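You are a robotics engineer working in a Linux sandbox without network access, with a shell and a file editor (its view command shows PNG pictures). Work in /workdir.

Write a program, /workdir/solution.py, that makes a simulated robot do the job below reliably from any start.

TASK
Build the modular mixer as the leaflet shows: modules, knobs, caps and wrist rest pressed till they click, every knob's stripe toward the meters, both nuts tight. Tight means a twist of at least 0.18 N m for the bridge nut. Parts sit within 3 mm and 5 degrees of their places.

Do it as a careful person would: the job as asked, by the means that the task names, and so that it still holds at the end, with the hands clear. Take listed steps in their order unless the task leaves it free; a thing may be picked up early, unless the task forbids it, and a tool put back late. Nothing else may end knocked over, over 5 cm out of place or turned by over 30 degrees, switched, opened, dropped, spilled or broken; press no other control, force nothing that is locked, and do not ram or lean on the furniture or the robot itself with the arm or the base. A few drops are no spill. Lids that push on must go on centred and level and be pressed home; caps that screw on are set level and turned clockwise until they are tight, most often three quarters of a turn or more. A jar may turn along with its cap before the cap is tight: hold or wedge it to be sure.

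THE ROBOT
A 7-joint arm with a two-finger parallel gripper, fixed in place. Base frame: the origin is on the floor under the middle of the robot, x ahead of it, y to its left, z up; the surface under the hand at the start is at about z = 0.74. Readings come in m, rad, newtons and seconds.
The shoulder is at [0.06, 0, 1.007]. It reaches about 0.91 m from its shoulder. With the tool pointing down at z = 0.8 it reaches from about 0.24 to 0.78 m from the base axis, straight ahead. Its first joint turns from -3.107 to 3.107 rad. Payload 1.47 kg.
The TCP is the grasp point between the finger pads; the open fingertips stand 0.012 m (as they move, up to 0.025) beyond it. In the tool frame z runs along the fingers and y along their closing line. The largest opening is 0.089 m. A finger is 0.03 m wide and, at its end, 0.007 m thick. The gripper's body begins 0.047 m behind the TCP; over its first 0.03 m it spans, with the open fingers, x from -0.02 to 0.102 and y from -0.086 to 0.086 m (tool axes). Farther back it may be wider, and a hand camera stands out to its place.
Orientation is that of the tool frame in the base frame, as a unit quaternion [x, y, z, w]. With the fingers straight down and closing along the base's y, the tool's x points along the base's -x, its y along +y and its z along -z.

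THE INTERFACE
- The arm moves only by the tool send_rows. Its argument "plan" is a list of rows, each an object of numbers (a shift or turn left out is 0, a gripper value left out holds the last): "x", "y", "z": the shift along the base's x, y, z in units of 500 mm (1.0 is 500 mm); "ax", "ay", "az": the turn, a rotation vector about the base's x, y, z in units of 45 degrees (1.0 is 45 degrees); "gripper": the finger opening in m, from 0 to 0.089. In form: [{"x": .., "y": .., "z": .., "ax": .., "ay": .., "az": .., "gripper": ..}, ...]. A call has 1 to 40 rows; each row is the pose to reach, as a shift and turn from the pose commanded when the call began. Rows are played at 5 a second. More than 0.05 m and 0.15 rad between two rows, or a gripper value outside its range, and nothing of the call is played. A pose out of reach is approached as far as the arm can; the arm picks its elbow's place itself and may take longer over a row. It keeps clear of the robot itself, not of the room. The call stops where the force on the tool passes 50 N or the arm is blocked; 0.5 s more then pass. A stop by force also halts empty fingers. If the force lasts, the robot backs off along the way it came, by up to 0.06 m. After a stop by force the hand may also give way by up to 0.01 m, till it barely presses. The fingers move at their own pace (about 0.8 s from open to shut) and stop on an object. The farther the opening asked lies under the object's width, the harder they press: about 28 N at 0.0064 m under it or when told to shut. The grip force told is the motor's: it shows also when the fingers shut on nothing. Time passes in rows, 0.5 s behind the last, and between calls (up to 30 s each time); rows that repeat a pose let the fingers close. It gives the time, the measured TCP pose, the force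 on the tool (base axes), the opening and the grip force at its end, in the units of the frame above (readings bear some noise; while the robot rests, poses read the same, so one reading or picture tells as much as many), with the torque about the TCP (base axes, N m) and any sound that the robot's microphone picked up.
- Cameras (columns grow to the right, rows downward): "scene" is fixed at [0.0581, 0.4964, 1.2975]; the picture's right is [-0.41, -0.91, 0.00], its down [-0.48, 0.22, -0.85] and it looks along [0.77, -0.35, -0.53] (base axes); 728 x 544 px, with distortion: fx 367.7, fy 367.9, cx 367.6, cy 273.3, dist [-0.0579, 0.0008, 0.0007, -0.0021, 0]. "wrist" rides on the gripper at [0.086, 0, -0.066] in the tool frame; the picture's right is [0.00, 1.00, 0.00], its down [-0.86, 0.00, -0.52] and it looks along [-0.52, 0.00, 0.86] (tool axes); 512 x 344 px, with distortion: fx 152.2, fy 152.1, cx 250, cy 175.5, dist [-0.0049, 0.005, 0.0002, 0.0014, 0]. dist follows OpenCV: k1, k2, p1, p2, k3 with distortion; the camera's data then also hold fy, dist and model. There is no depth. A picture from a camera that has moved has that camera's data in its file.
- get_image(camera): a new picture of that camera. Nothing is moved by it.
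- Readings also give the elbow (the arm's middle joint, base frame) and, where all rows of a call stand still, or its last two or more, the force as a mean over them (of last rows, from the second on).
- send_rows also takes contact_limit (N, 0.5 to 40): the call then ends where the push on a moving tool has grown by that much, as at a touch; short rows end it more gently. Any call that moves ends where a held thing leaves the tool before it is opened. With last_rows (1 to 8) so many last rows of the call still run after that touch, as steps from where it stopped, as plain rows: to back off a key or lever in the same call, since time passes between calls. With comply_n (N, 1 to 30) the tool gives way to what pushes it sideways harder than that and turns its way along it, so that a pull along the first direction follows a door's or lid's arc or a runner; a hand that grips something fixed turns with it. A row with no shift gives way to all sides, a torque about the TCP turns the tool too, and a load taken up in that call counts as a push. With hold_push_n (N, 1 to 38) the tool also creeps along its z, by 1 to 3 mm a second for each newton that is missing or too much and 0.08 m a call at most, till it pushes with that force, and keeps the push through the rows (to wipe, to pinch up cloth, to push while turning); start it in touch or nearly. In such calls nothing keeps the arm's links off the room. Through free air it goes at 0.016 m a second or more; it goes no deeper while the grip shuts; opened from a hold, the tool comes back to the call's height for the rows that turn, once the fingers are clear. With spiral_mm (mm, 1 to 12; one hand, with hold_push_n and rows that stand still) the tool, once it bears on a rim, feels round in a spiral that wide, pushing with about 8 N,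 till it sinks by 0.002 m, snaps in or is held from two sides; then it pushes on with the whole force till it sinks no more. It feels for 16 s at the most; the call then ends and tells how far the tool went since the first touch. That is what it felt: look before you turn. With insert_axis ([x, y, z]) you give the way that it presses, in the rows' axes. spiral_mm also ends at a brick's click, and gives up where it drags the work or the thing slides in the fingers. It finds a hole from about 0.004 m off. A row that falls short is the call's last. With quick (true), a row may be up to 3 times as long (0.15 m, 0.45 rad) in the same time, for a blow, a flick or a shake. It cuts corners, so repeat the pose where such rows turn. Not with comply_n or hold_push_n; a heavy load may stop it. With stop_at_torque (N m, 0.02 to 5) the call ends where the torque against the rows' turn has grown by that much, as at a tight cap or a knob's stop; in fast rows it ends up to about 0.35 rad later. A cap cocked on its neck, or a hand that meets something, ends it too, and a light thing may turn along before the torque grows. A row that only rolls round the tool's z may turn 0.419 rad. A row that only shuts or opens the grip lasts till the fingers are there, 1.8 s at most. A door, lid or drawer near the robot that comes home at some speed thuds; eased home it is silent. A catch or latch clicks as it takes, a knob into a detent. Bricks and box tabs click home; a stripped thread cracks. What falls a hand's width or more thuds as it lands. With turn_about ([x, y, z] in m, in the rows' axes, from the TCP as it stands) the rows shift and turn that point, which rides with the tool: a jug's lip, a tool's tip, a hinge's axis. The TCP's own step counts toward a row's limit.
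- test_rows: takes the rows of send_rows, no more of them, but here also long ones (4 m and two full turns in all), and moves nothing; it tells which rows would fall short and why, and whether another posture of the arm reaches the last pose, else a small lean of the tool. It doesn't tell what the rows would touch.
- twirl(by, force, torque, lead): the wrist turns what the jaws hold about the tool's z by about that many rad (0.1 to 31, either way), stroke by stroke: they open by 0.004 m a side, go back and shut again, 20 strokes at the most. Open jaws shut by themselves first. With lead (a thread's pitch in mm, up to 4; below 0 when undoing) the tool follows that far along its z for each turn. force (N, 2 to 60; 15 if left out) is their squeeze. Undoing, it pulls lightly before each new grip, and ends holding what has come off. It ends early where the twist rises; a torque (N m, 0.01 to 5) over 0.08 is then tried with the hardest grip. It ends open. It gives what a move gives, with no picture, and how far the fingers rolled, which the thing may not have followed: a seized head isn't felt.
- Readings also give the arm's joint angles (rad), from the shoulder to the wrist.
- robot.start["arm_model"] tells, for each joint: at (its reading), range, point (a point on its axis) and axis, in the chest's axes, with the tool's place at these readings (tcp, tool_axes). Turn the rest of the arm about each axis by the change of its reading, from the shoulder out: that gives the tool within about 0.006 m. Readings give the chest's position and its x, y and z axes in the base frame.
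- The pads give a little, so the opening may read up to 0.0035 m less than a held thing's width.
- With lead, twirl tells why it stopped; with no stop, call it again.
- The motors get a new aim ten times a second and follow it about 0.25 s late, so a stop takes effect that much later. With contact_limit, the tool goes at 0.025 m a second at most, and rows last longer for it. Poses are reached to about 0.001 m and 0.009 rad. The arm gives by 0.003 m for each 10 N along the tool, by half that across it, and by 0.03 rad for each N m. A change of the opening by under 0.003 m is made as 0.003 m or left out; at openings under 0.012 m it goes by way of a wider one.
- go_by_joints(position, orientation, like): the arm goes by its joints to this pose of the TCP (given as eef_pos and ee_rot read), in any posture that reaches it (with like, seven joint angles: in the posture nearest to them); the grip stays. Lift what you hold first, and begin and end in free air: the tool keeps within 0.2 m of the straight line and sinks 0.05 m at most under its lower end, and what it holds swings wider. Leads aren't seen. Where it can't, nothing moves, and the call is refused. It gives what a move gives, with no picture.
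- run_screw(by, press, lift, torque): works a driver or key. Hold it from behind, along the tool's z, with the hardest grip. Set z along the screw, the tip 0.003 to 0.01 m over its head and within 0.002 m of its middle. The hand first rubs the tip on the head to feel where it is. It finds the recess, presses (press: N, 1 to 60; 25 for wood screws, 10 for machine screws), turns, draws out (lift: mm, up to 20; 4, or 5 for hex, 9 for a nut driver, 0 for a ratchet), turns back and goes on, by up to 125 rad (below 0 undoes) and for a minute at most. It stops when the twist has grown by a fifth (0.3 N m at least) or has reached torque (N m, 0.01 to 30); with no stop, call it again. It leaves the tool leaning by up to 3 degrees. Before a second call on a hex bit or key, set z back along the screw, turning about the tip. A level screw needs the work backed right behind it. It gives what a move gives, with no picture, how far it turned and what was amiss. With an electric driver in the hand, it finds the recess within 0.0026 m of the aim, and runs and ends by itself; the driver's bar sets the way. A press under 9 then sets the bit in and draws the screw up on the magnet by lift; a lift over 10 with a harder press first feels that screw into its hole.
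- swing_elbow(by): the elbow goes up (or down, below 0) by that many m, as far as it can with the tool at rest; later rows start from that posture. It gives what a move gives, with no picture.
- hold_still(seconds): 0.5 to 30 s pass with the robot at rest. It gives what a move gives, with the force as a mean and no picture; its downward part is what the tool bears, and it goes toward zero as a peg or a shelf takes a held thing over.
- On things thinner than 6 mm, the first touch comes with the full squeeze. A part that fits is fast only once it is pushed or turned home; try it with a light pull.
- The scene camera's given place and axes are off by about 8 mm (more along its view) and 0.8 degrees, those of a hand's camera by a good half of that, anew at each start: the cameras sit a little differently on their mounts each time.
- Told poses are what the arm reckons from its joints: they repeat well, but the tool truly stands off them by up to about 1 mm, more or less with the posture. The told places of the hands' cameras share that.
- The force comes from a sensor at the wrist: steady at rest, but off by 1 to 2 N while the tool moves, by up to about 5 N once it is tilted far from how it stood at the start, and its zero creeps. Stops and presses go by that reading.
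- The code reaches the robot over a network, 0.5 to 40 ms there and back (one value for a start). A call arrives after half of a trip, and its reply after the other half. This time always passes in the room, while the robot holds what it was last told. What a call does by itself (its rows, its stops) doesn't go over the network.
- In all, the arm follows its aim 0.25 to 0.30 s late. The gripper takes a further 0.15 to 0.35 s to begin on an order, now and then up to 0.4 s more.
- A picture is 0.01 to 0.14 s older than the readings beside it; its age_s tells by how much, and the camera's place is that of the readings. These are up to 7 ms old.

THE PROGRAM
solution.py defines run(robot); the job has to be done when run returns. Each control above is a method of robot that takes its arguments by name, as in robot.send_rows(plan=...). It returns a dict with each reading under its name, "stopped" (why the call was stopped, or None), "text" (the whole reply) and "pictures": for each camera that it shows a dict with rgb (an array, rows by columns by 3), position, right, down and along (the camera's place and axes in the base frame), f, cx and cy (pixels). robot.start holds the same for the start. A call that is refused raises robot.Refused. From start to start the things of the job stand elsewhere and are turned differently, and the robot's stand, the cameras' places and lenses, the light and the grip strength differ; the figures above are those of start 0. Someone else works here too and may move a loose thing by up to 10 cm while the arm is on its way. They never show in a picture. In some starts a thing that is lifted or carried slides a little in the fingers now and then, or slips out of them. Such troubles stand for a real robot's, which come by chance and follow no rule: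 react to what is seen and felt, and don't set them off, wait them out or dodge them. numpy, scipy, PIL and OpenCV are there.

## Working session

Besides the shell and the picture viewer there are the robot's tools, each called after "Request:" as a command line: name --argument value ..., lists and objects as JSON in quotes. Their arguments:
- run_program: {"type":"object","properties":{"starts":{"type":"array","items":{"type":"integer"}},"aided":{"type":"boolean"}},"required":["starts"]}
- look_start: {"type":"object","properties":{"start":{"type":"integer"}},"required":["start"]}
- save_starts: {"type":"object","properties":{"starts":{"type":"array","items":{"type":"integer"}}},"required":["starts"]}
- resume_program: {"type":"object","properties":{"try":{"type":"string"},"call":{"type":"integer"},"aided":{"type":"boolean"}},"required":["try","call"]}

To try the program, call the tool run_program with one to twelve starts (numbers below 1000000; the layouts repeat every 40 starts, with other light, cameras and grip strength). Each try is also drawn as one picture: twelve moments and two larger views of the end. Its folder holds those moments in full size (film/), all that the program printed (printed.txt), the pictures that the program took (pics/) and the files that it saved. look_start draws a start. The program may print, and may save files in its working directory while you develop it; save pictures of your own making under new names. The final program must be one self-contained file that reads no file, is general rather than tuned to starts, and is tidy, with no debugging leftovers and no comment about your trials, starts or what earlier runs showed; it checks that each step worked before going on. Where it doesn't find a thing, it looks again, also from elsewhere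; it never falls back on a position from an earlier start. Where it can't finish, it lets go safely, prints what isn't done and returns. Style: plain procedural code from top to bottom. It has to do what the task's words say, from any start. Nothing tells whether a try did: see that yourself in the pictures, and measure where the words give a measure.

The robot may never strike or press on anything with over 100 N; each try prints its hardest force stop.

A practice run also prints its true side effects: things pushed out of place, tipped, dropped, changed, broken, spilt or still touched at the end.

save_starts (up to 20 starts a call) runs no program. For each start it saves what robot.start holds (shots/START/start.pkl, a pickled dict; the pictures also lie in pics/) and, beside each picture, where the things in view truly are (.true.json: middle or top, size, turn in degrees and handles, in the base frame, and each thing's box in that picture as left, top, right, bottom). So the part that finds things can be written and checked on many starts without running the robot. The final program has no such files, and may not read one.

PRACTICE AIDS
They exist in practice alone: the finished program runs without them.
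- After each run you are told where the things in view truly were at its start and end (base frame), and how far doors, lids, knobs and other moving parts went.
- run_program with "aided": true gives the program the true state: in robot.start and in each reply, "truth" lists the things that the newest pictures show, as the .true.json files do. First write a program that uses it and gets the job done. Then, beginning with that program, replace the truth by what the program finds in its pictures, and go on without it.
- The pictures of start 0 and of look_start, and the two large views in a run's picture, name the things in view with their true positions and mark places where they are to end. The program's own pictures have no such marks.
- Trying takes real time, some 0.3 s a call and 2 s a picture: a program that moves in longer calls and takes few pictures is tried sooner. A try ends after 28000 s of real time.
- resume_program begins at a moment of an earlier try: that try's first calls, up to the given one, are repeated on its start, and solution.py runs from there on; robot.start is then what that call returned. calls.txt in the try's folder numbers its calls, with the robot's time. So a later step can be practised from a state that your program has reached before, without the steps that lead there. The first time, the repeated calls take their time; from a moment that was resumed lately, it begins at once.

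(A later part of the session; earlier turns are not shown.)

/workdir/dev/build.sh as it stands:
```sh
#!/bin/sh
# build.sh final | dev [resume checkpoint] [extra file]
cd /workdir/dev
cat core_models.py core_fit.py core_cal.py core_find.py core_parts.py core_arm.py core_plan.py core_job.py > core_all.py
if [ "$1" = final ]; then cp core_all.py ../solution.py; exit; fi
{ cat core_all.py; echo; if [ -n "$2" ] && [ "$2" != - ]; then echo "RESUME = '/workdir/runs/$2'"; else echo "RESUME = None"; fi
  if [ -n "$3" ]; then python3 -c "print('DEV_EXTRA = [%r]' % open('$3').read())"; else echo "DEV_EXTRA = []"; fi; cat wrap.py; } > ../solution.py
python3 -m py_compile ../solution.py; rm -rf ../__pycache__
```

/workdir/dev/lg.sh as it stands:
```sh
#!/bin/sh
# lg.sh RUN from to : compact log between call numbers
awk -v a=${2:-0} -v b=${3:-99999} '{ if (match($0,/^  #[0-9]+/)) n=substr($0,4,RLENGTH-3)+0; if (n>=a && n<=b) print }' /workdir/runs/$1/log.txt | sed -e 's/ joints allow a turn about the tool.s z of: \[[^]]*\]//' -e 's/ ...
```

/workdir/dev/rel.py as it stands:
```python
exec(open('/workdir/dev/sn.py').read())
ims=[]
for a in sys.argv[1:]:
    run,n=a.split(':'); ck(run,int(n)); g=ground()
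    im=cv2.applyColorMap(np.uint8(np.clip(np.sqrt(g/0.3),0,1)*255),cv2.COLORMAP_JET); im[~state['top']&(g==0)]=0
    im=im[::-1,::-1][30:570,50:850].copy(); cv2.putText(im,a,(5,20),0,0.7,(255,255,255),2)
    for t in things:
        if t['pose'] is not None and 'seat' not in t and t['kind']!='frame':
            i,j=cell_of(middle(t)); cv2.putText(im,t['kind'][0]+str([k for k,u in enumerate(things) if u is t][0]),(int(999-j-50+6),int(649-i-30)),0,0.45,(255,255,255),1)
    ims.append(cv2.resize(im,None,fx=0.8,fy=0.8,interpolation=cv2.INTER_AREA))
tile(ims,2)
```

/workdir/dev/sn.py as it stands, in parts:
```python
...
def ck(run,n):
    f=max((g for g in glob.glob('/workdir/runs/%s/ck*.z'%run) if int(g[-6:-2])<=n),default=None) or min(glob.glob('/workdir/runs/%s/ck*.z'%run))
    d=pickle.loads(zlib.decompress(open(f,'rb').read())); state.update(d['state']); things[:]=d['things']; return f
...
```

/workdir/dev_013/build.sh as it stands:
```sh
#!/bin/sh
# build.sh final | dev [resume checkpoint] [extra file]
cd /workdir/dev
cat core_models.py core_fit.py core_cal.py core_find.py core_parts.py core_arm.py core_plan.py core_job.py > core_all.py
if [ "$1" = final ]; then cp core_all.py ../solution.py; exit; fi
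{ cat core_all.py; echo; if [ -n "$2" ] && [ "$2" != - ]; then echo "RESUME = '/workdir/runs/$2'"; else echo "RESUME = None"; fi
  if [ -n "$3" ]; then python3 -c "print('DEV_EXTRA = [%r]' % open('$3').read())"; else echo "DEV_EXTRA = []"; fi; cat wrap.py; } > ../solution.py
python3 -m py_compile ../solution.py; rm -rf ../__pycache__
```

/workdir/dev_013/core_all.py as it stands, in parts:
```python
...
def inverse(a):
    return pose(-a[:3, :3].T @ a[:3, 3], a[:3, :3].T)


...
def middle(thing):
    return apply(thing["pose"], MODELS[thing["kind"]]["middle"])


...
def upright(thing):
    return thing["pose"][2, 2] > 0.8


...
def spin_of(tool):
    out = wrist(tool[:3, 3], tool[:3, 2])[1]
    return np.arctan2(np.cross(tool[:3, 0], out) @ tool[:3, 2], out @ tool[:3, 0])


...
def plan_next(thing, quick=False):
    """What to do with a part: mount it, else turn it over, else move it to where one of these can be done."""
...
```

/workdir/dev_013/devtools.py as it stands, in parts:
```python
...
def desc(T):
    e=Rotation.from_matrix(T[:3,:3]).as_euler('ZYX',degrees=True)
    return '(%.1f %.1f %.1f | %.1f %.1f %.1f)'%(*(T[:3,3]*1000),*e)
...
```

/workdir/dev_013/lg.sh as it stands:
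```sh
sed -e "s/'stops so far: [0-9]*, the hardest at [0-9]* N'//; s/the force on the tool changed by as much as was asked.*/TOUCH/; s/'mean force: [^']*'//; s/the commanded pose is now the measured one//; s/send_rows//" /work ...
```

```bash
cd /workdir && ls runs/014_start4 | head -30; ls runs/014_start4/film; cat dev/data.py dev/load.py; sh dev/lg.sh 014_start4 30 75 220
```

```text
calls.txt
ck0033.z
ck0056.z
ck0078.z
ck0099.z
ck0116.z
ck0138.z
ck0161.z
ck0165.z
ck0171.z
ck0194.z
ck0216.z
ck0238.z
ck0261.z
ck0285.z
ck0308.z
ck0331.z
ck0352.z
ck0371.z
ck0393.z
ck0397.z
ck0403.z
ck0424.z
ck0446.z
ck0468.z
ck0490.z
film
film.png
log.txt
pics
00_0s.png
01_32s.png
02_122s.png
03_161s.png
04_232s.png
05_294s.png
06_411s.png
07_514s.png
08_706s.png
09_874s.png
10_1203s.png
11_1307s.png
STARTS=(0,9,16,19,35,63,71,94)
def load(k,run='012'):
    d=pickle.load(open(f'/workdir/runs/{run}_start{k}/survey.pkl','rb'))
    return [make_shot(p['pictures']['wrist'],p['width']) for p in d['pics']],d['truth']
import pickle,sys,glob,time
exec(''.join(open('/workdir/dev/'+f).read() for f in FILES))
#30 26 t101 p[311.5 341.9 860.5] F[0.0 0.4 0.1] Tz0.00 w88.7 g0
#32 21 t106 p[367.8 291.6 860.4] F[0.0 0.0 0.0] Tz0.00 w88.7 g0
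FOUND 20s mount (1.9 1.1 -4.8|-0.0 0.4 0.3) missing []
frame0.None (540.9 111.5 740.0|-87.7 -0.0 0.0) ERR[-1.1 -1.5 -0.5|0.3] tilt 0 mixe
knob5.red (548.5 -71.0 740.0|46.1 0.0 0.0) ERR[-1.5 -1.0 -0.0|0.1] tilt 0 push
knob6.red (613.7 -68.3 740.0|46.8 0.0 -0.0) ERR[-2.3 -0.3 -0.0|-1.2] tilt 0 push
knob7.red (600.8 -359.1 740.0|78.0 0.0 -0.0) ERR[-1.2 -0.1 -0.0|1.0] tilt 0 push
knob8.red (528.0 -407.2 740.0|-94.9 -0.0 0.0) ERR[-1.0 -0.2 -0.0|1.1] tilt 0 push
knob9.blue (381.4 140.7 740.0|22.3 0.0 -0.0) ERR[-0.6 -1.3 -0.0|2.3] tilt 0 push
knob10.blue (372.9 14.1 740.0|177.0 0.0 0.0) ERR[-1.1 -0.9 -0.0|-3.0] tilt 0 push
knob11.blue (428.4 -245.7 740.0|67.0 -0.0 0.0) ERR[-0.6 -0.7 -0.0|-2.0] tilt 0 push
knob12.blue (557.4 -241.2 740.0|122.9 0.0 0.0) ERR[-1.6 0.8 -0.0|5.9] tilt 0 push
cap13.white (496.4 -153.8 740.0|27.6 0.0 0.0) ERR[-1.6 -0.8 0.0|179.6] tilt 0 fade
cap14.white (370.4 -124.9 740.0|-87.3 0.0 -0.0) 
cap15.white (557.7 -160.2 740.0|54.7 0.0 0.0) ERR[-1.3 -0.2 -0.0|-2.3] tilt 0 fade
cap16.white (435.4 -342.0 740.0|-52.2 0.0 0.0) 
rest18.None (355.5 324.0 740.0|88.6 0.0 0.0) 
nut19.gold (366.0 -343.6 740.0|0.0 0.0 0.0) 
nut20.gold (492.2 -257.4 740.0|-0.0 0.0 0.0) 
ADVANCE module1.None tries 0 call 33
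#34 16 t116 p[567.8 239.6 868.3] F[-0.1 0.1 -0.3] Tz0.00 w88.7 g0
confirm @35 module1.None True 0.70 (566.8 283.7 739.8|-85.5 0.0 -0.0) moved 0.6 ERR[-0.2 -2.3 0.2|-0.5] tilt 0 guit
inspect module1.guitar (566.8 283.7 739.8|-85.5 0.0 -0.0) ERR[-0.2 -2.3 0.2|-0.5] tilt 0 guit
PLAN module1.guitar cost 0.33 w8 tilt 0 spin 1.1 seat (-22.0 -3.0 7.7|0.0 0.0 0.0) 0.2s
#36 8 t118 p[563.5 284.6 839.7] F[0.0 0.1 0.0] Tz0.00 w54.9 g0
confirm @37 module1.guitar True 0.60 (566.8 283.1 739.8|-85.6 0.0 -0.0) moved 0.6 ERR[-0.2 -2.9 0.2|-0.6] tilt 0 guit
#38 2 t120 p[563.7 283.6 839.6] F[0.1 0.2 0.0] Tz0.00 w20.1 g0
#39 2 t121 p[564.0 284.1 833.4] F[-0.2 0.1 0.1] Tz0.01 w20.1 g0
#40 2 t122 p[564.1 283.2 833.4] F[-0.1 0.1 0.3] Tz0.01 w20.1 g0
#41 2 t123 p[564.0 283.5 833.6] F[0.2 0.2 0.0] Tz0.00 w20.1 g0
#42 2 t124 p[564.0 283.6 833.7] F[0.0 0.0 0.0] Tz0.00 w20.1 g0
#43 7{cl6} t126 p[564.2 283.4 804.6] F[0.0 0.1 0.1] Tz0.01 w20.1 g0
#44 3 t128 p[564.2 283.4 804.7] F[0.0 0.2 0.1] Tz-0.01 w8.1 g28
#45 21 t133 p[533.7 133.7 859.1] F[-0.1 0.3 -2.2] Tz0.00 w8.1 g28
frame @46 0.77 (-0.8 0.3 0.0|0.0 0.0 0.0) ERR[-0.9 -0.7 -0.5|0.3] tilt 0 mixe
grip @46 module1.guitar 0.73 change (0.9 0.1 -0.7|-0.1 0.3 0.1) ERR[-0.6 -1.7 0.0|-0.4] tilt 0 guit
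#47 2 t134 p[534.1 133.9 852.6] F[0.0 0.2 -2.2] Tz0.00 w8.1 g28
#48 2 t135 p[534.8 133.4 852.3] F[0.0 0.3 -2.3] Tz0.00 w8.1 g28
#49 2 t136 p[534.8 133.5 852.4] F[0.0 0.1 -2.3] Tz0.01 w8.1 g28
#50 2 t137 p[534.1 134.0 852.6] F[0.1 0.2 -2.4] Tz0.00 w8.1 g28
lined True (-0.9 -0.0 40.5|-0.1 0.5 0.3)
#51 23{cl3} t138 p[533.5 133.7 846.5] F[0.6 0.2 -2.4] Tz0.01 w8.1 g28 stopped in row 5: TOUCH
above 34.4
#52 6{hp8} t140 p[534.9 133.0 833.9] F[2.6 -0.7 -0.2] Tz0.06 w8.1 g29
above 21.8
#53 6{hp16} t142 p[534.9 132.9 822.5] F[-0.7 -3.5 7.8] Tz0.00 w8.1 g28
above 10.4
#54 6{hp25} t144 p[535.5 132.7 811.9] F[-7.6 -5.8 23.4] Tz-0.01 w8.1 g28 heard: snap
PRESS module1.guitar True : snap
#55 3 t146 p[535.5 132.7 812.0] F[0.0 0.3 0.2] Tz0.01 w17.7 g0
#56 4 t148 p[533.4 133.2 838.3] F[0.1 0.5 -0.3] Tz0.00 w17.7 g0
ADVANCE module2.None tries 0 call 56
#57 15 t152 p[593.1 317.0 868.8] F[0.0 0.0 -0.2] Tz0.00 w88.7 g0
confirm @58 module2.None True 0.72 (576.8 358.0 739.8|-94.2 -0.0 -0.0) moved 0.6 ERR[-0.2 -2.0 0.1|-0.2] tilt 0 mast
inspect module2.master (576.8 358.0 739.8|-94.2 -0.0 -0.0) ERR[-0.2 -2.0 0.1|-0.2] tilt 0 mast
PLAN module2.master cost 0.32 w8 tilt 0 spin 0.9 seat (66.0 -3.0 7.7|0.0 0.0 0.0) 0.2s
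#59 9 t155 p[574.1 359.5 840.0] F[0.1 0.3 -0.1] Tz0.00 w54.9 g0
confirm @60 module2.master True 0.72 (576.7 357.8 739.8|-94.2 0.0 0.0) moved 0.2 ERR[-0.3 -2.2 0.1|-0.2] tilt 0 mast
#61 2 t157 p[574.2 359.7 840.2] F[-0.1 0.5 -0.1] Tz0.00 w20.1 g0
#62 2 t158 p[574.5 359.5 834.6] F[-0.1 0.2 0.0] Tz0.00 w20.1 g0
#63 2 t159 p[573.2 359.2 834.4] F[0.1 0.4 0.1] Tz0.00 w20.1 g0
#64 2 t160 p[575.0 358.6 834.4] F[0.1 0.2 0.0] Tz0.00 w20.1 g0
#65 2 t161 p[573.2 359.2 834.5] F[0.1 0.4 -0.2] Tz0.00 w20.1 g0
#66 7{cl6} t163 p[573.1 358.5 805.4] F[0.0 0.3 0.1] Tz0.00 w20.1 g0
#67 3 t164 p[573.2 358.5 805.6] F[0.6 0.4 0.3] Tz0.00 w8.1 g28
#68 34 t172 p[538.0 46.8 860.2] F[0.1 0.3 -2.2] Tz0.01 w8.1 g28
frame @69 0.71 (0.8 0.4 0.0|-0.2 -0.0 0.0) ERR[-0.5 -1.5 -0.5|0.1] tilt 0 mixe
grip @69 module2.master 0.78 change (0.1 0.1 -0.2|-0.1 1.0 0.0) ERR[-0.4 -1.0 0.1|-0.4] tilt 1 mast
#70 2 t173 p[538.6 46.5 853.8] F[0.1 0.4 -2.2] Tz0.00 w8.1 g28
#71 2 t174 p[538.6 46.5 853.8] F[0.2 0.4 -2.3] Tz0.00 w8.1 g28
#72 2 t175 p[537.7 46.2 853.3] F[0.2 0.4 -2.1] Tz0.00 w8.1 g28
#73 2 t176 p[538.3 45.7 853.9] F[-0.1 0.3 -2.4] Tz0.00 w8.1 g28
lined True (-0.0 0.4 40.8|0.1 0.3 0.3)
#74 23{cl3} t178 p[538.4 45.5 837.5] F[1.1 0.3 -4.0] Tz0.00 w8.1 g27 stopped in row 10: TOUCH
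above 24.4
#75 6{hp16} t180 p[538.6 46.0 823.5] F[-4.9 -0.1 7.5] Tz-0.01 w8.1 g28
above 10.4
```

View /workdir/start0/pics/000_scene.png

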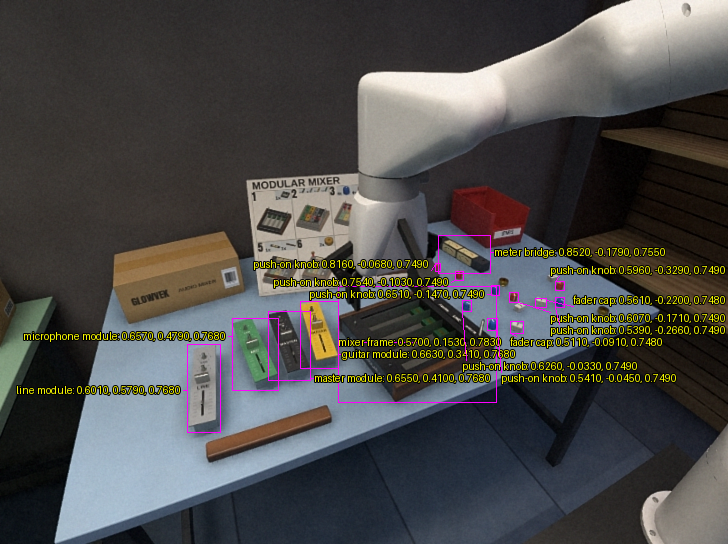

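```bash
cd /workdir && sh dev/lg.sh 014_start4 424 600 260 | grep -v '^#[0-9]* 2 t' | head -120
```

```text
#424 4 t813 p[483.3 88.3 850.6] F[-0.7 0.1 -0.2] Tz-0.01 w25.1 g0
ADVANCE bridge17.None tries 0 call 424
#425 23 t819 p[631.6 -215.0 855.7] F[-0.3 0.0 0.1] Tz0.00 w88.7 g0
confirm @426 bridge17.None True 0.97 (670.7 -238.1 740.0|-95.0 0.0 -0.0) moved 0.7 ERR[-1.3 -1.1 -0.0|-0.0] tilt 0 mete
inspect bridge17.None (670.7 -238.1 740.0|-95.0 0.0 -0.0) ERR[-1.3 -1.1 -0.0|-0.0] tilt 0 mete
PLAN bridge17.None cost 0.33 w36 tilt 0 spin -1.3 seat (0.0 103.2 45.0|0.0 0.0 0.0) 0.2s
#427 14 t823 p[671.1 -237.7 811.7] F[-0.4 0.1 -0.1] Tz0.00 w82.8 g0
confirm @428 bridge17.None True 0.93 (670.8 -237.7 740.0|-95.0 -0.0 -0.0) moved 0.4 ERR[-1.2 -0.7 -0.0|-0.0] tilt 0 mete
#434 7{cl6} t831 p[670.8 -237.3 776.9] F[-0.3 0.0 -0.1] Tz0.00 w48.0 g0
#435 3 t832 p[670.9 -237.0 777.1] F[-0.9 0.2 0.1] Tz-0.01 w36.0 g28
#436 23 t838 p[645.9 114.6 872.4] F[-0.5 0.0 -2.5] Tz0.00 w36.0 g27
frame @437 0.65 (-1.2 -0.6 0.0|0.1 -0.0 -0.0) ERR[-0.3 -1.0 -0.5|0.3] tilt 0 mixe
grip @437 bridge17.None 0.84 change (0.4 0.9 0.1|-0.1 -0.3 -1.2) ERR[-0.9 -0.7 -0.6|-0.6] tilt 1 mete
lined True (-1.1 -0.4 44.2|0.1 0.2 -0.4)
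#442 25{cl3} t843 p[644.6 116.9 861.8] F[-1.4 -0.4 -2.8] Tz-0.08 w36.0 g28 stopped in row 5: TOUCH
above 39.8
#443 6{hp8} t845 p[644.8 117.2 844.7] F[-0.6 -0.1 -2.5] Tz0.00 w36.0 g27
above 22.7
#444 6{hp8, 'spiral_mm': 3} t864 p[644.5 117.1 820.9] F[-8.1 -5.8 6.4] Tz0.75 w36.0 g28 the tool went since the first touch: [-0.0003, 0.0002, -0.0014]
above -1.1
PRESS bridge17.None True 
#445 3 t866 p[644.3 117.1 821.0] F[-0.5 -0.1 0.0] Tz0.00 w45.6 g0
#446 4 t867 p[646.3 120.2 858.2] F[-0.6 -0.2 -0.1] Tz-0.01 w45.6 g0
ADVANCE rest18.None tries 0 call 446
#447 27 t874 p[320.0 351.8 848.7] F[-0.6 -0.2 -0.3] Tz0.00 w88.7 g0
confirm @448 rest18.None True 0.78 (355.1 323.7 740.0|88.6 0.0 0.0) moved 0.5 
inspect rest18.None (355.1 323.7 740.0|88.6 0.0 0.0) 
PLAN rest18.None cost 0.31 w30 tilt 0 spin 0.7 seat (0.0 -107.0 45.0|180.0 0.0 0.0) 0.2s
#449 23 t880 p[354.8 323.9 803.7] F[-0.7 -0.3 0.0] Tz0.00 w76.9 g0
confirm @450 rest18.None True 0.92 (356.2 323.7 740.0|88.7 0.0 0.0) moved 1.1 
#452 3 t883 p[356.1 323.8 792.8] F[-0.6 0.1 0.0] Tz0.00 w41.8 g0
#456 6{cl6} t888 p[356.1 324.3 768.9] F[-0.7 -0.2 0.0] Tz0.00 w41.8 g0
#457 3 t890 p[356.1 324.3 769.0] F[-0.7 -0.3 1.3] Tz-0.03 w30.1 g28
#458 18 t894 p[434.8 108.4 832.2] F[-0.6 -0.2 -0.9] Tz0.00 w30.1 g28
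frame @459 0.67 (0.8 0.1 -0.0|-0.1 -0.0 -0.0) ERR[-0.2 -1.8 -0.5|0.2] tilt 0 mixe
grip @459 rest18.None 0.84 change (0.4 0.4 0.3|-0.1 0.4 0.1) 
lined True (-0.2 0.3 12.1|-0.0 0.1 0.1)
#462 9{cl3} t898 p[435.4 107.1 820.6] F[0.0 -0.1 -1.3] Tz0.04 w30.1 g28 stopped in row 6: TOUCH
above 6.1
#463 6{hp8} t899 p[435.8 107.1 815.6] F[-0.1 0.4 5.3] Tz0.02 w30.1 g28
above 1.1
#464 6{hp16} t901 p[436.0 107.3 815.4] F[-3.7 -5.1 16.0] Tz0.00 w30.1 g28
above 0.9
#465 6{hp24} t903 p[436.0 107.3 815.2] F[-6.1 -6.9 23.1] Tz0.04 w30.1 g28
above 0.7
#466 6{hp32} t905 p[435.8 107.8 810.0] F[-8.9 -7.4 31.0] Tz0.06 w30.1 g28 heard: snap
PRESS rest18.None True : snap
#467 3 t907 p[436.5 108.2 810.0] F[-0.6 -0.1 -0.2] Tz0.00 w39.1 g0
#468 4 t908 p[434.9 107.3 836.3] F[-0.7 0.0 -0.2] Tz0.00 w39.1 g0
ADVANCE nut20.gold tries 0 call 468
#469 27 t915 p[460.8 -289.3 818.4] F[-0.9 -0.1 -0.4] Tz0.00 w88.7 g0
confirm @470 nut20.gold True 0.89 (492.1 -258.5 740.0|-0.0 0.0 0.0) moved 1.1 
inspect nut20.gold (492.1 -258.5 740.0|0.0 0.0 0.0) 
PLAN nut20.gold cost 0.30 w26 tilt 0 spin 0.1 seat (87.5 106.7 75.0|120.0 0.0 0.0) 0.5s
#471 15 t920 p[492.0 -258.3 805.8] F[-0.7 -0.1 -0.1] Tz0.00 w72.8 g0
confirm @472 nut20.gold True 0.91 (491.7 -257.9 740.0|-0.0 0.0 0.0) moved 0.7 
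#474 3 t923 p[492.3 -257.3 793.2] F[-0.8 0.0 -0.2] Tz0.00 w37.5 g0
#478 6{cl6} t928 p[491.8 -257.7 771.5] F[-0.6 0.1 -0.3] Tz0.00 w37.5 g0
#479 3 t929 p[491.8 -257.7 771.5] F[-0.5 -0.1 -0.4] Tz0.00 w25.1 g28
#480 22 t934 p[652.0 29.0 866.4] F[-0.7 -0.2 -0.7] Tz0.00 w25.1 g27
frame @481 0.68 (0.5 -0.2 -0.0|-0.2 -0.0 0.0) ERR[-0.4 -2.2 -0.5|0.1] tilt 0 mixe
grip @481 nut20.gold 0.74 change (0.4 0.1 -0.3|-0.0 1.1 0.4) 
lined True (-0.2 -0.2 13.8|-0.0 0.3 -0.2)
#486 10{cl3} t940 p[651.7 28.4 852.8] F[-0.4 0.0 0.0] Tz0.00 w25.1 g28 stopped in row 6: TOUCH
above 7.0
PRESS nut20.gold True 
#487 twirl{'by': 20, 'force': 15, 'torque': 0.28, 'lead': 1.0} t1006 p[652.0 27.7 850.6] F[-0.8 0.1 -0.5] Tz0.00 w38.4 g0 fingers rolled: 18.326 strokes: 7
#488 twirl{'by': 20, 'force': 15, 'torque': 0.28, 'lead': 1.0} t1067 p[653.1 28.8 847.8] F[-1.0 0.0 -0.4] Tz0.01 w38.4 g0 fingers rolled: 15.708 strokes: 6
#489 twirl{'by': 20, 'force': 15, 'torque': 0.28, 'lead': 1.0} t1101 p[652.7 28.5 846.8] F[-0.8 0.3 -0.4] Tz0.01 w38.7 g0 fingers rolled: 4.049 strokes: 4 stopped: the twist at the wrist rose to the torque asked for
#490 3 t1103 p[652.2 28.5 886.8] F[-0.7 0.2 -0.7] Tz0.01 w38.7 g0
ADVANCE nut19.gold tries 0 call 490
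#491 32 t1111 p[322.0 -335.1 818.5] F[-0.6 0.1 -0.1] Tz0.00 w88.7 g0
confirm @492 nut19.gold True 0.88 (365.0 -344.2 740.0|0.0 0.0 0.0) moved 1.1 
inspect nut19.gold (365.0 -344.2 740.0|0.0 0.0 0.0) 
PLAN nut19.gold cost 0.30 w26 tilt 0 spin 0.1 seat (-87.5 106.7 75.0|150.0 0.0 0.0) 0.5s
#493 10 t1115 p[365.7 -343.2 805.4] F[-0.8 0.1 -0.4] Tz0.00 w72.8 g0
confirm @494 nut19.gold True 0.92 (365.1 -344.2 740.0|0.0 0.0 -0.0) moved 0.0 
#496 3 t1118 p[365.6 -343.5 792.8] F[-0.7 0.3 -0.3] Tz0.01 w38.1 g0
#500 6{cl6} t1123 p[365.8 -343.5 770.7] F[-0.6 0.1 -0.2] Tz0.00 w38.1 g0
#501 3 t1124 p[365.8 -343.5 770.6] F[-0.5 0.1 -0.2] Tz0.00 w26.0 g28
#502 39 t1133 p[645.4 203.4 865.5] F[-0.7 0.2 -0.9] Tz0.00 w26.0 g27
frame @503 0.66 (0.5 -0.3 -0.0|0.2 0.0 0.0) ERR[-0.7 -2.8 -0.5|0.3] tilt 0 mixe
grip @503 nut19.gold 0.75 change (1.3 0.2 -0.8|0.0 2.6 0.0) 
lined True (0.1 -0.4 13.8|-0.1 0.1 0.0)
#508 10{cl3} t1139 p[645.0 203.8 854.6] F[-0.8 0.0 -0.5] Tz0.00 w26.0 g28 stopped in row 5: TOUCH
above 10.0
#509 6{hp8} t1140 p[644.9 203.7 852.1] F[-0.5 -0.1 7.1] Tz0.00 w26.0 g28
above 7.5
PRESS nut19.gold True 
#510 twirl{'by': 20, 'force': 15, 'torque': 0.28, 'lead': 1.0} t1203 p[645.2 203.8 848.8] F[-0.4 0.0 -0.6] Tz0.00 w39.7 g0 fingers rolled: 17.977 strokes: 7
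#511 twirl{'by': 20, 'force': 15, 'torque': 0.28, 'lead': 1.0} t1266 p[644.6 203.6 846.3] F[-0.8 0.1 -0.4] Tz0.01 w38.4 g0 fingers rolled: 15.708 strokes: 6
#512 twirl{'by': 20, 'force': 15, 'torque': 0.28, 'lead': 1.0} t1301 p[645.2 204.0 844.8] F[-0.8 0.1 -0.6] Tz0.00 w38.4 g0 fingers rolled: 4.66 strokes: 4 stopped: the twist at the wrist rose to the torque asked for
#513 3 t1303 p[645.1 204.1 885.3] F[-0.8 0.1 -0.7] Tz0.00 w38.4 g0
#514 17 t1307 p[429.7 136.3 1000.9] F[-0.2 0.2 -0.5] Tz-0.02 w88.3 g0
```

```bash
cd /workdir && cat > dev/p2.py <<'EOF'
exec(open('/workdir/dev/sn.py').read())
# p2.py RUN:n ... : plan every loose part at that checkpoint
for a in sys.argv[1:]:
    run,n=a.split(':'); ck(run,int(n)); print(a,'missing',[t['kind'] for t in things if t['pose'] is None])
    for i,t in enumerate(things):
        if not i or t['pose'] is None or 'seat' in t: continue
        t0=time.time(); r=plan_next(t); m=middle(t)
        if not r: print('  ',i,t['kind'],desc(t['pose']),'r %.3f NONE %.1fs'%(np.hypot(*m[:2]),time.time()-t0)); continue
        T=t['pose']@inverse(r['grip'])
        if 'seat' not in r: print('  ',i,t['kind'],'r %.3f'%np.hypot(*m[:2]),'up' if upright(t) else 'lying','cost %.2f w%.0f tilt %.0f spin %.1f'%(r['cost'],r['width']*1e3,np.degrees(np.arccos(min(1,-T[2,2]))),spin_of(T)),'side',np.round(r['side'],1),'%.1fs'%(time.time()-t0))
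EOF
export OMP_NUM_THREADS=1; sh dev/build.sh dev; python3 dev/p2.py 014_start1:0 014_start94:0 014_start35:0 014_start71:0 014_start63:0 014_start9:0 014_start2:0; python3 dev/rel.py 014_start1:0 014_start94:0 014_start35:0 014_start71:0
```

```text
014_start1:0 missing []
   4 module r 0.764 lying cost 1.32 w37 tilt 3 spin -1.0 side [-1.  0. -0.] 16.0s
   7 knob r 0.657 up cost 1.04 w19 tilt 12 spin 2.1 side [ 0.  0. -1.] 0.9s
014_start94:0 missing []
   2 module r 0.737 lying cost 1.60 w8 tilt 42 spin -0.1 side [ 0.  0. -1.] 0.6s
   3 module r 0.631 lying cost 1.70 w8 tilt 42 spin -2.2 side [ 0.  0. -1.] 0.7s
   15 cap (716.1 -210.2 740.0 | -6.1 0.0 0.0) r 0.746 NONE 0.3s
   19 nut r 0.813 up cost 0.60 w26 tilt 24 spin -0.1 side [ 0.  0. -1.] 0.9s
014_start35:0 missing []
   4 module (39.7 763.0 759.9 | -82.5 -87.5 0.0) r 0.792 NONE 0.2s
   16 cap r 0.799 up cost 0.62 w24 tilt 12 spin 2.8 side [ 0.  0. -1.] 0.7s
014_start71:0 missing []
   2 module r 0.567 lying cost 1.56 w8 tilt 42 spin -2.2 side [ 0.  0. -1.] 0.8s
   3 module r 0.748 lying cost 1.33 w37 tilt 12 spin -0.8 side [-1.  0. -0.] 1.0s
   4 module (636.8 518.0 759.9 | -117.7 -87.5 -0.0) r 0.847 NONE 0.2s
   19 nut r 0.820 up cost 0.60 w26 tilt 24 spin 0.2 side [ 0.  0. -1.] 0.9s
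   20 nut r 0.844 up cost 0.60 w26 tilt 24 spin 0.4 side [ 0.  0. -1.] 1.4s
014_start63:0 missing ['module', 'rest']
   2 module r 0.396 lying cost 1.27 w8 tilt 21 spin -1.5 side [-1.  0. -0.] 0.6s
014_start9:0 missing []
   2 module r 0.616 lying cost 1.77 w8 tilt 35 spin 1.2 side [ 0.  0. -1.] 1.1s
   3 module r 0.748 lying cost 1.31 w37 tilt 3 spin -0.6 side [-1.  0. -0.] 1.3s
   4 module r 0.719 lying cost 1.65 w8 tilt 42 spin 1.5 side [ 0.  0. -1.] 0.6s
014_start2:0 missing []
   1 module r 0.787 up cost 0.61 w8 tilt 12 spin -2.0 side [ 0.  0. -1.] 1.8s
   4 module r 0.849 lying cost 1.39 w37 tilt 24 spin -0.0 side [-1.  0. -0.] 0.7s
   12 knob r 0.776 up cost 0.53 w19 tilt 12 spin -0.2 side [ 0.  0. -1.] 0.8s
   20 nut r 0.821 up cost 0.32 w26 tilt 12 spin 0.2 side [ 0.  0. -1.] 1.0s
```

View /workdir/v/t.png

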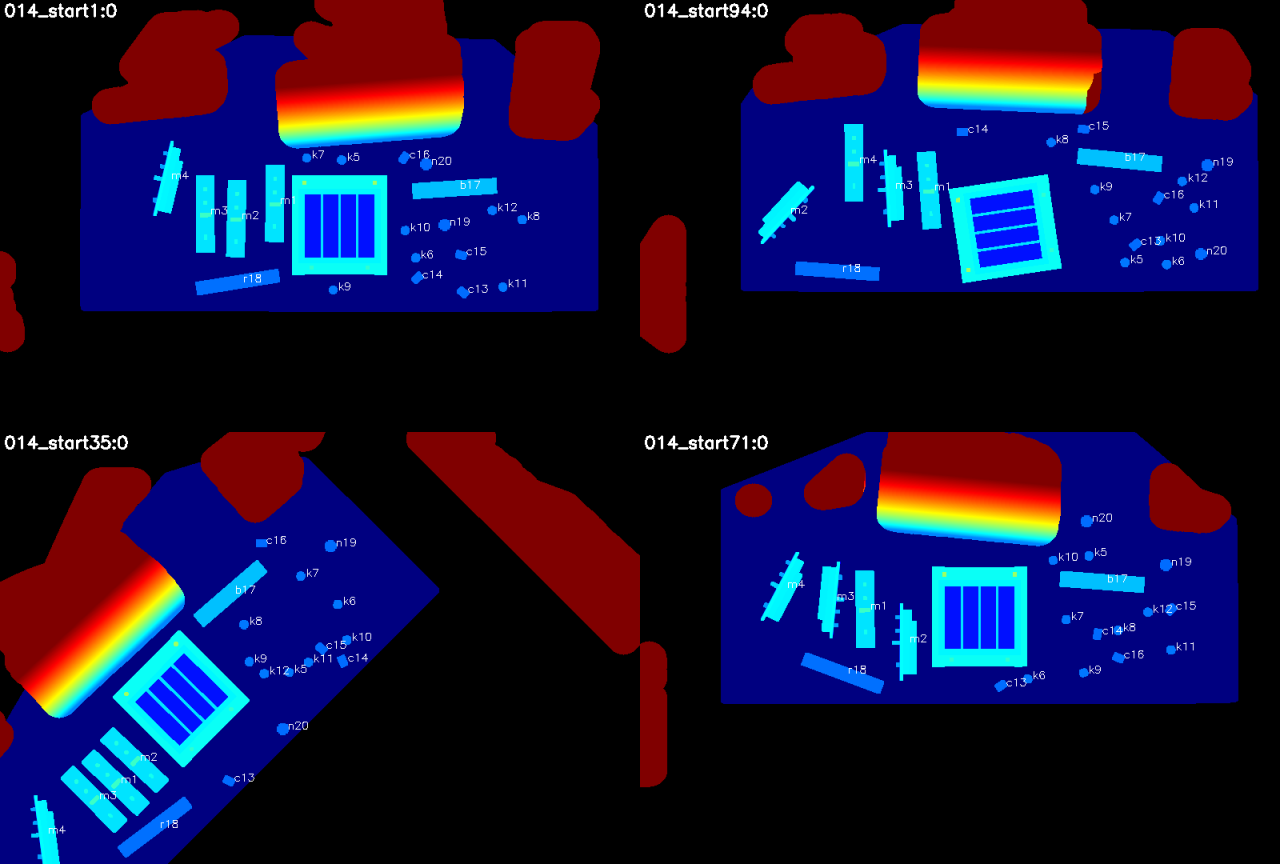

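```bash
cd /workdir && grep -H 'confirm.*False' runs/01[34]*/log.txt | cut -c6-150 | awk -F: '{c[$1]++; if (c[$1]<=4) print}'; echo; grep -H '^LOSE' runs/01[34]*/log.txt | cut -c6-190 | grep -v confirm | awk -F: '{c[$1]++; if (c[$1]<=4) print}'; echo; grep -h 'confirm.*True' runs/01[34]*/log.txt | awk '{k=$3; sub(/[0-9]+\..*/,"",k); print k,$5}' | sort | awk '{a[$1]=a[$1]" "$2; n[$1]++} END{for(k in a){split(a[k],v," "); print k,n[k],v[1],v[int(n[k]*0.05)+1],v[int(n[k]/2)]}}'
```

```text
014_start0/log.txt:confirm @129 module4.line False 0.44 None  
014_start0/log.txt:confirm @139 module4.line False 0.44 None  
014_start1/log.txt:confirm @331 knob6.red False 0.41 None  
014_start1/log.txt:confirm @339 knob6.red False 0.43 None  
014_start1/log.txt:confirm @347 knob6.red False 0.44 None  
014_start1/log.txt:confirm @376 knob6.red False -0.11 None  
014_start19/log.txt:confirm @865 rest18.None False 0.89 None  
014_start2/log.txt:confirm @260 knob5.red False -0.05 None  
014_start35/log.txt:confirm @36 module2.None False 0.40 None  
014_start35/log.txt:confirm @3515 rest18.None False 0.69 None  
014_start4/log.txt:confirm @165 knob5.red False -0.06 None  
014_start4/log.txt:confirm @397 cap16.white False 0.80 None  
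014_start63/log.txt:confirm @282 module2.None False 0.57 None  
014_start63/log.txt:confirm @292 module2.None False 0.55 None  
014_start63/log.txt:confirm @302 module2.None False 0.53 None  
014_start63/log.txt:confirm @312 module2.None False 0.52 None  
014_start9/log.txt:confirm @144 module4.line False 0.39 None  
014_start9/log.txt:confirm @154 module4.line False 0.38 None  
014_start9/log.txt:confirm @164 module4.line False 0.40 None  
014_start9/log.txt:confirm @174 module4.line False 0.38 None  
014_start94/log.txt:confirm @538 bridge17.None False 0.35 None  
014_start94/log.txt:confirm @585 bridge17.None False 0.37 None  
014_start94/log.txt:confirm @630 bridge17.None False 0.39 None  
014_start94/log.txt:confirm @638 bridge17.None False 0.41 None  

013_start6/log.txt:LOSE knob8.red (639.7 -47.0 795.7|-34.7 0.2 0.0) call 205 by ['advance', 'mount', 'line_up', 'still_held']
014_start0/log.txt:LOSE module3.mic (656.2 479.9 739.8|-84.1 0.4 0.2) call 100 by ['build', 'advance', 'pick', 'still_held']
014_start1/log.txt:LOSE knob6.red (446.8 -86.5 806.1|-119.1 -0.3 0.1) call 250 by ['advance', 'mount', 'line_up', 'still_held']
014_start1/log.txt:LOSE nut20.gold (631.2 -84.2 824.0|15.5 0.3 -0.3) call 589 by ['advance', 'mount', 'line_up', 'still_held']
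014_start35/log.txt:LOSE knob10.blue (413.5 280.7 797.5|-44.2 -0.2 -0.1) call 1065 by ['advance', 'mount', 'line_up', 'still_held']
014_start35/log.txt:LOSE rest18.None (163.2 472.1 805.0|-49.4 0.5 -0.1) call 3183 by ['advance', 'mount', 'line_up', 'still_held']
014_start35/log.txt:LOSE rest18.None (165.8 388.7 808.8|-46.2 1.0 -179.9) call 3533 by ['build', 'advance', 'put_down', 'still_held']
014_start63/log.txt:LOSE knob6.red (576.3 -50.5 797.0|-64.4 -0.2 0.0) call 1179 by ['advance', 'mount', 'line_up', 'still_held']
014_start9/log.txt:LOSE module2.None (453.5 400.5 783.2|175.7 -12.8 -23.8) call 74 by ['build', 'advance', 'put_down', 'still_held']
014_start9/log.txt:LOSE frame0.None (494.2 107.0 740.0|88.4 0.0 -0.0) call 1716 by ['advance', 'mount', 'line_up']
014_start94/log.txt:LOSE knob7.red (488.8 -286.8 740.0|-166.6 0.0 0.0) call 204 by ['build', 'advance', 'pick', 'still_held']
014_start94/log.txt:LOSE bridge17.None (456.3 173.5 783.0|10.4 -0.3 0.2) call 489 by ['advance', 'mount', 'put_aside', 'put_down', 'still_held']
014_start94/log.txt:LOSE rest18.None (478.6 141.9 832.5|-133.2 0.1 -0.5) call 933 by ['advance', 'mount', 'line_up', 'still_held']
014_start94/log.txt:LOSE frame0.None (464.8 -15.1 740.0|8.6 -0.0 0.0) call 1109 by ['advance', 'mount', 'line_up']

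cap 271 0.52 0.61 0.77
nut 60 0.61 0.79 0.90
rest 80 0.46 0.47 0.83
module 235 0.45 0.50 0.65
knob 515 0.45 0.74 0.93
bridge 49 0.48 0.49 0.93
```

```bash
cd /workdir && grep -H 'left the\|leaves\|slipped' runs/01[34]*/log.txt | cut -c6-230 | head -20
```

```text
013_start6/log.txt:  #205 17 t394 p[639.0 -47.1 832.2] F[0.4 0.1 -0.1] Tz0.00 w0.0 g23 j7 -1.80 joints allow a turn about the tool's z of: [5.411, -1.745] stopped in row 6: the held thing left the tool; 
014_start1/log.txt:  #250 21 t468 p[448.0 -87.2 835.4] F[-0.5 0.0 0.3] Tz0.00 w0.0 g23 j7 0.31 joints allow a turn about the tool's z of: [2.618, -3.316] stopped in row 7: the held thing left the tool; 
014_start1/log.txt:  #589 21 t1325 p[632.0 -84.5 854.6] F[-0.5 0.2 -0.3] Tz-0.02 w0.0 g23 j7 1.27 joints allow a turn about the tool's z of: [2.094, -4.363] stopped in row 7: the held thing left the tool; 
014_start35/log.txt:  #1065 20 t1778 p[412.9 281.0 826.7] F[-0.1 -0.1 -0.2] Tz-0.01 w0.0 g23 j7 -0.14 joints allow a turn about the tool's z of: [3.316, -2.967] stopped in row 6: the held thing left the tool; 
014_start35/log.txt:  #3183 19 t5062 p[162.9 473.0 833.6] F[0.3 0.3 -0.1] Tz0.00 w0.0 g20 j7 -0.42 joints allow a turn about the tool's z of: [3.84, -2.793] stopped in row 8: the held thing left the tool; 
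014_start35/log.txt:  #3533 14 t5673 p[165.0 389.0 820.5] F[0.1 0.3 -0.1] Tz0.01 w0.0 g22 j7 -0.36 joints allow a turn about the tool's z of: [4.014, -2.793] stopped in row 5: the held thing left the tool; 
014_start63/log.txt:  #1179 14 t2735 p[576.6 -50.6 825.8] F[1.0 0.0 0.1] Tz0.01 w0.0 g23 j7 -0.73 joints allow a turn about the tool's z of: [4.189, -2.443] stopped in row 7: the held thing left the tool; 
014_start9/log.txt:  #74 27 t218 p[451.7 375.5 849.8] F[0.1 -0.1 0.0] Tz0.00 w0.0 g23 j7 -0.67 joints allow a turn about the tool's z of: [3.665, -2.269] stopped in row 19: the held thing left the tool; 
014_start94/log.txt:  #933 32 t2393 p[479.3 141.6 862.3] F[0.8 -0.4 1.1] Tz0.03 w0.0 g20 j7 0.33 joints allow a turn about the tool's z of: [3.316, -3.316] stopped in row 17: the held thing left the tool; 
```

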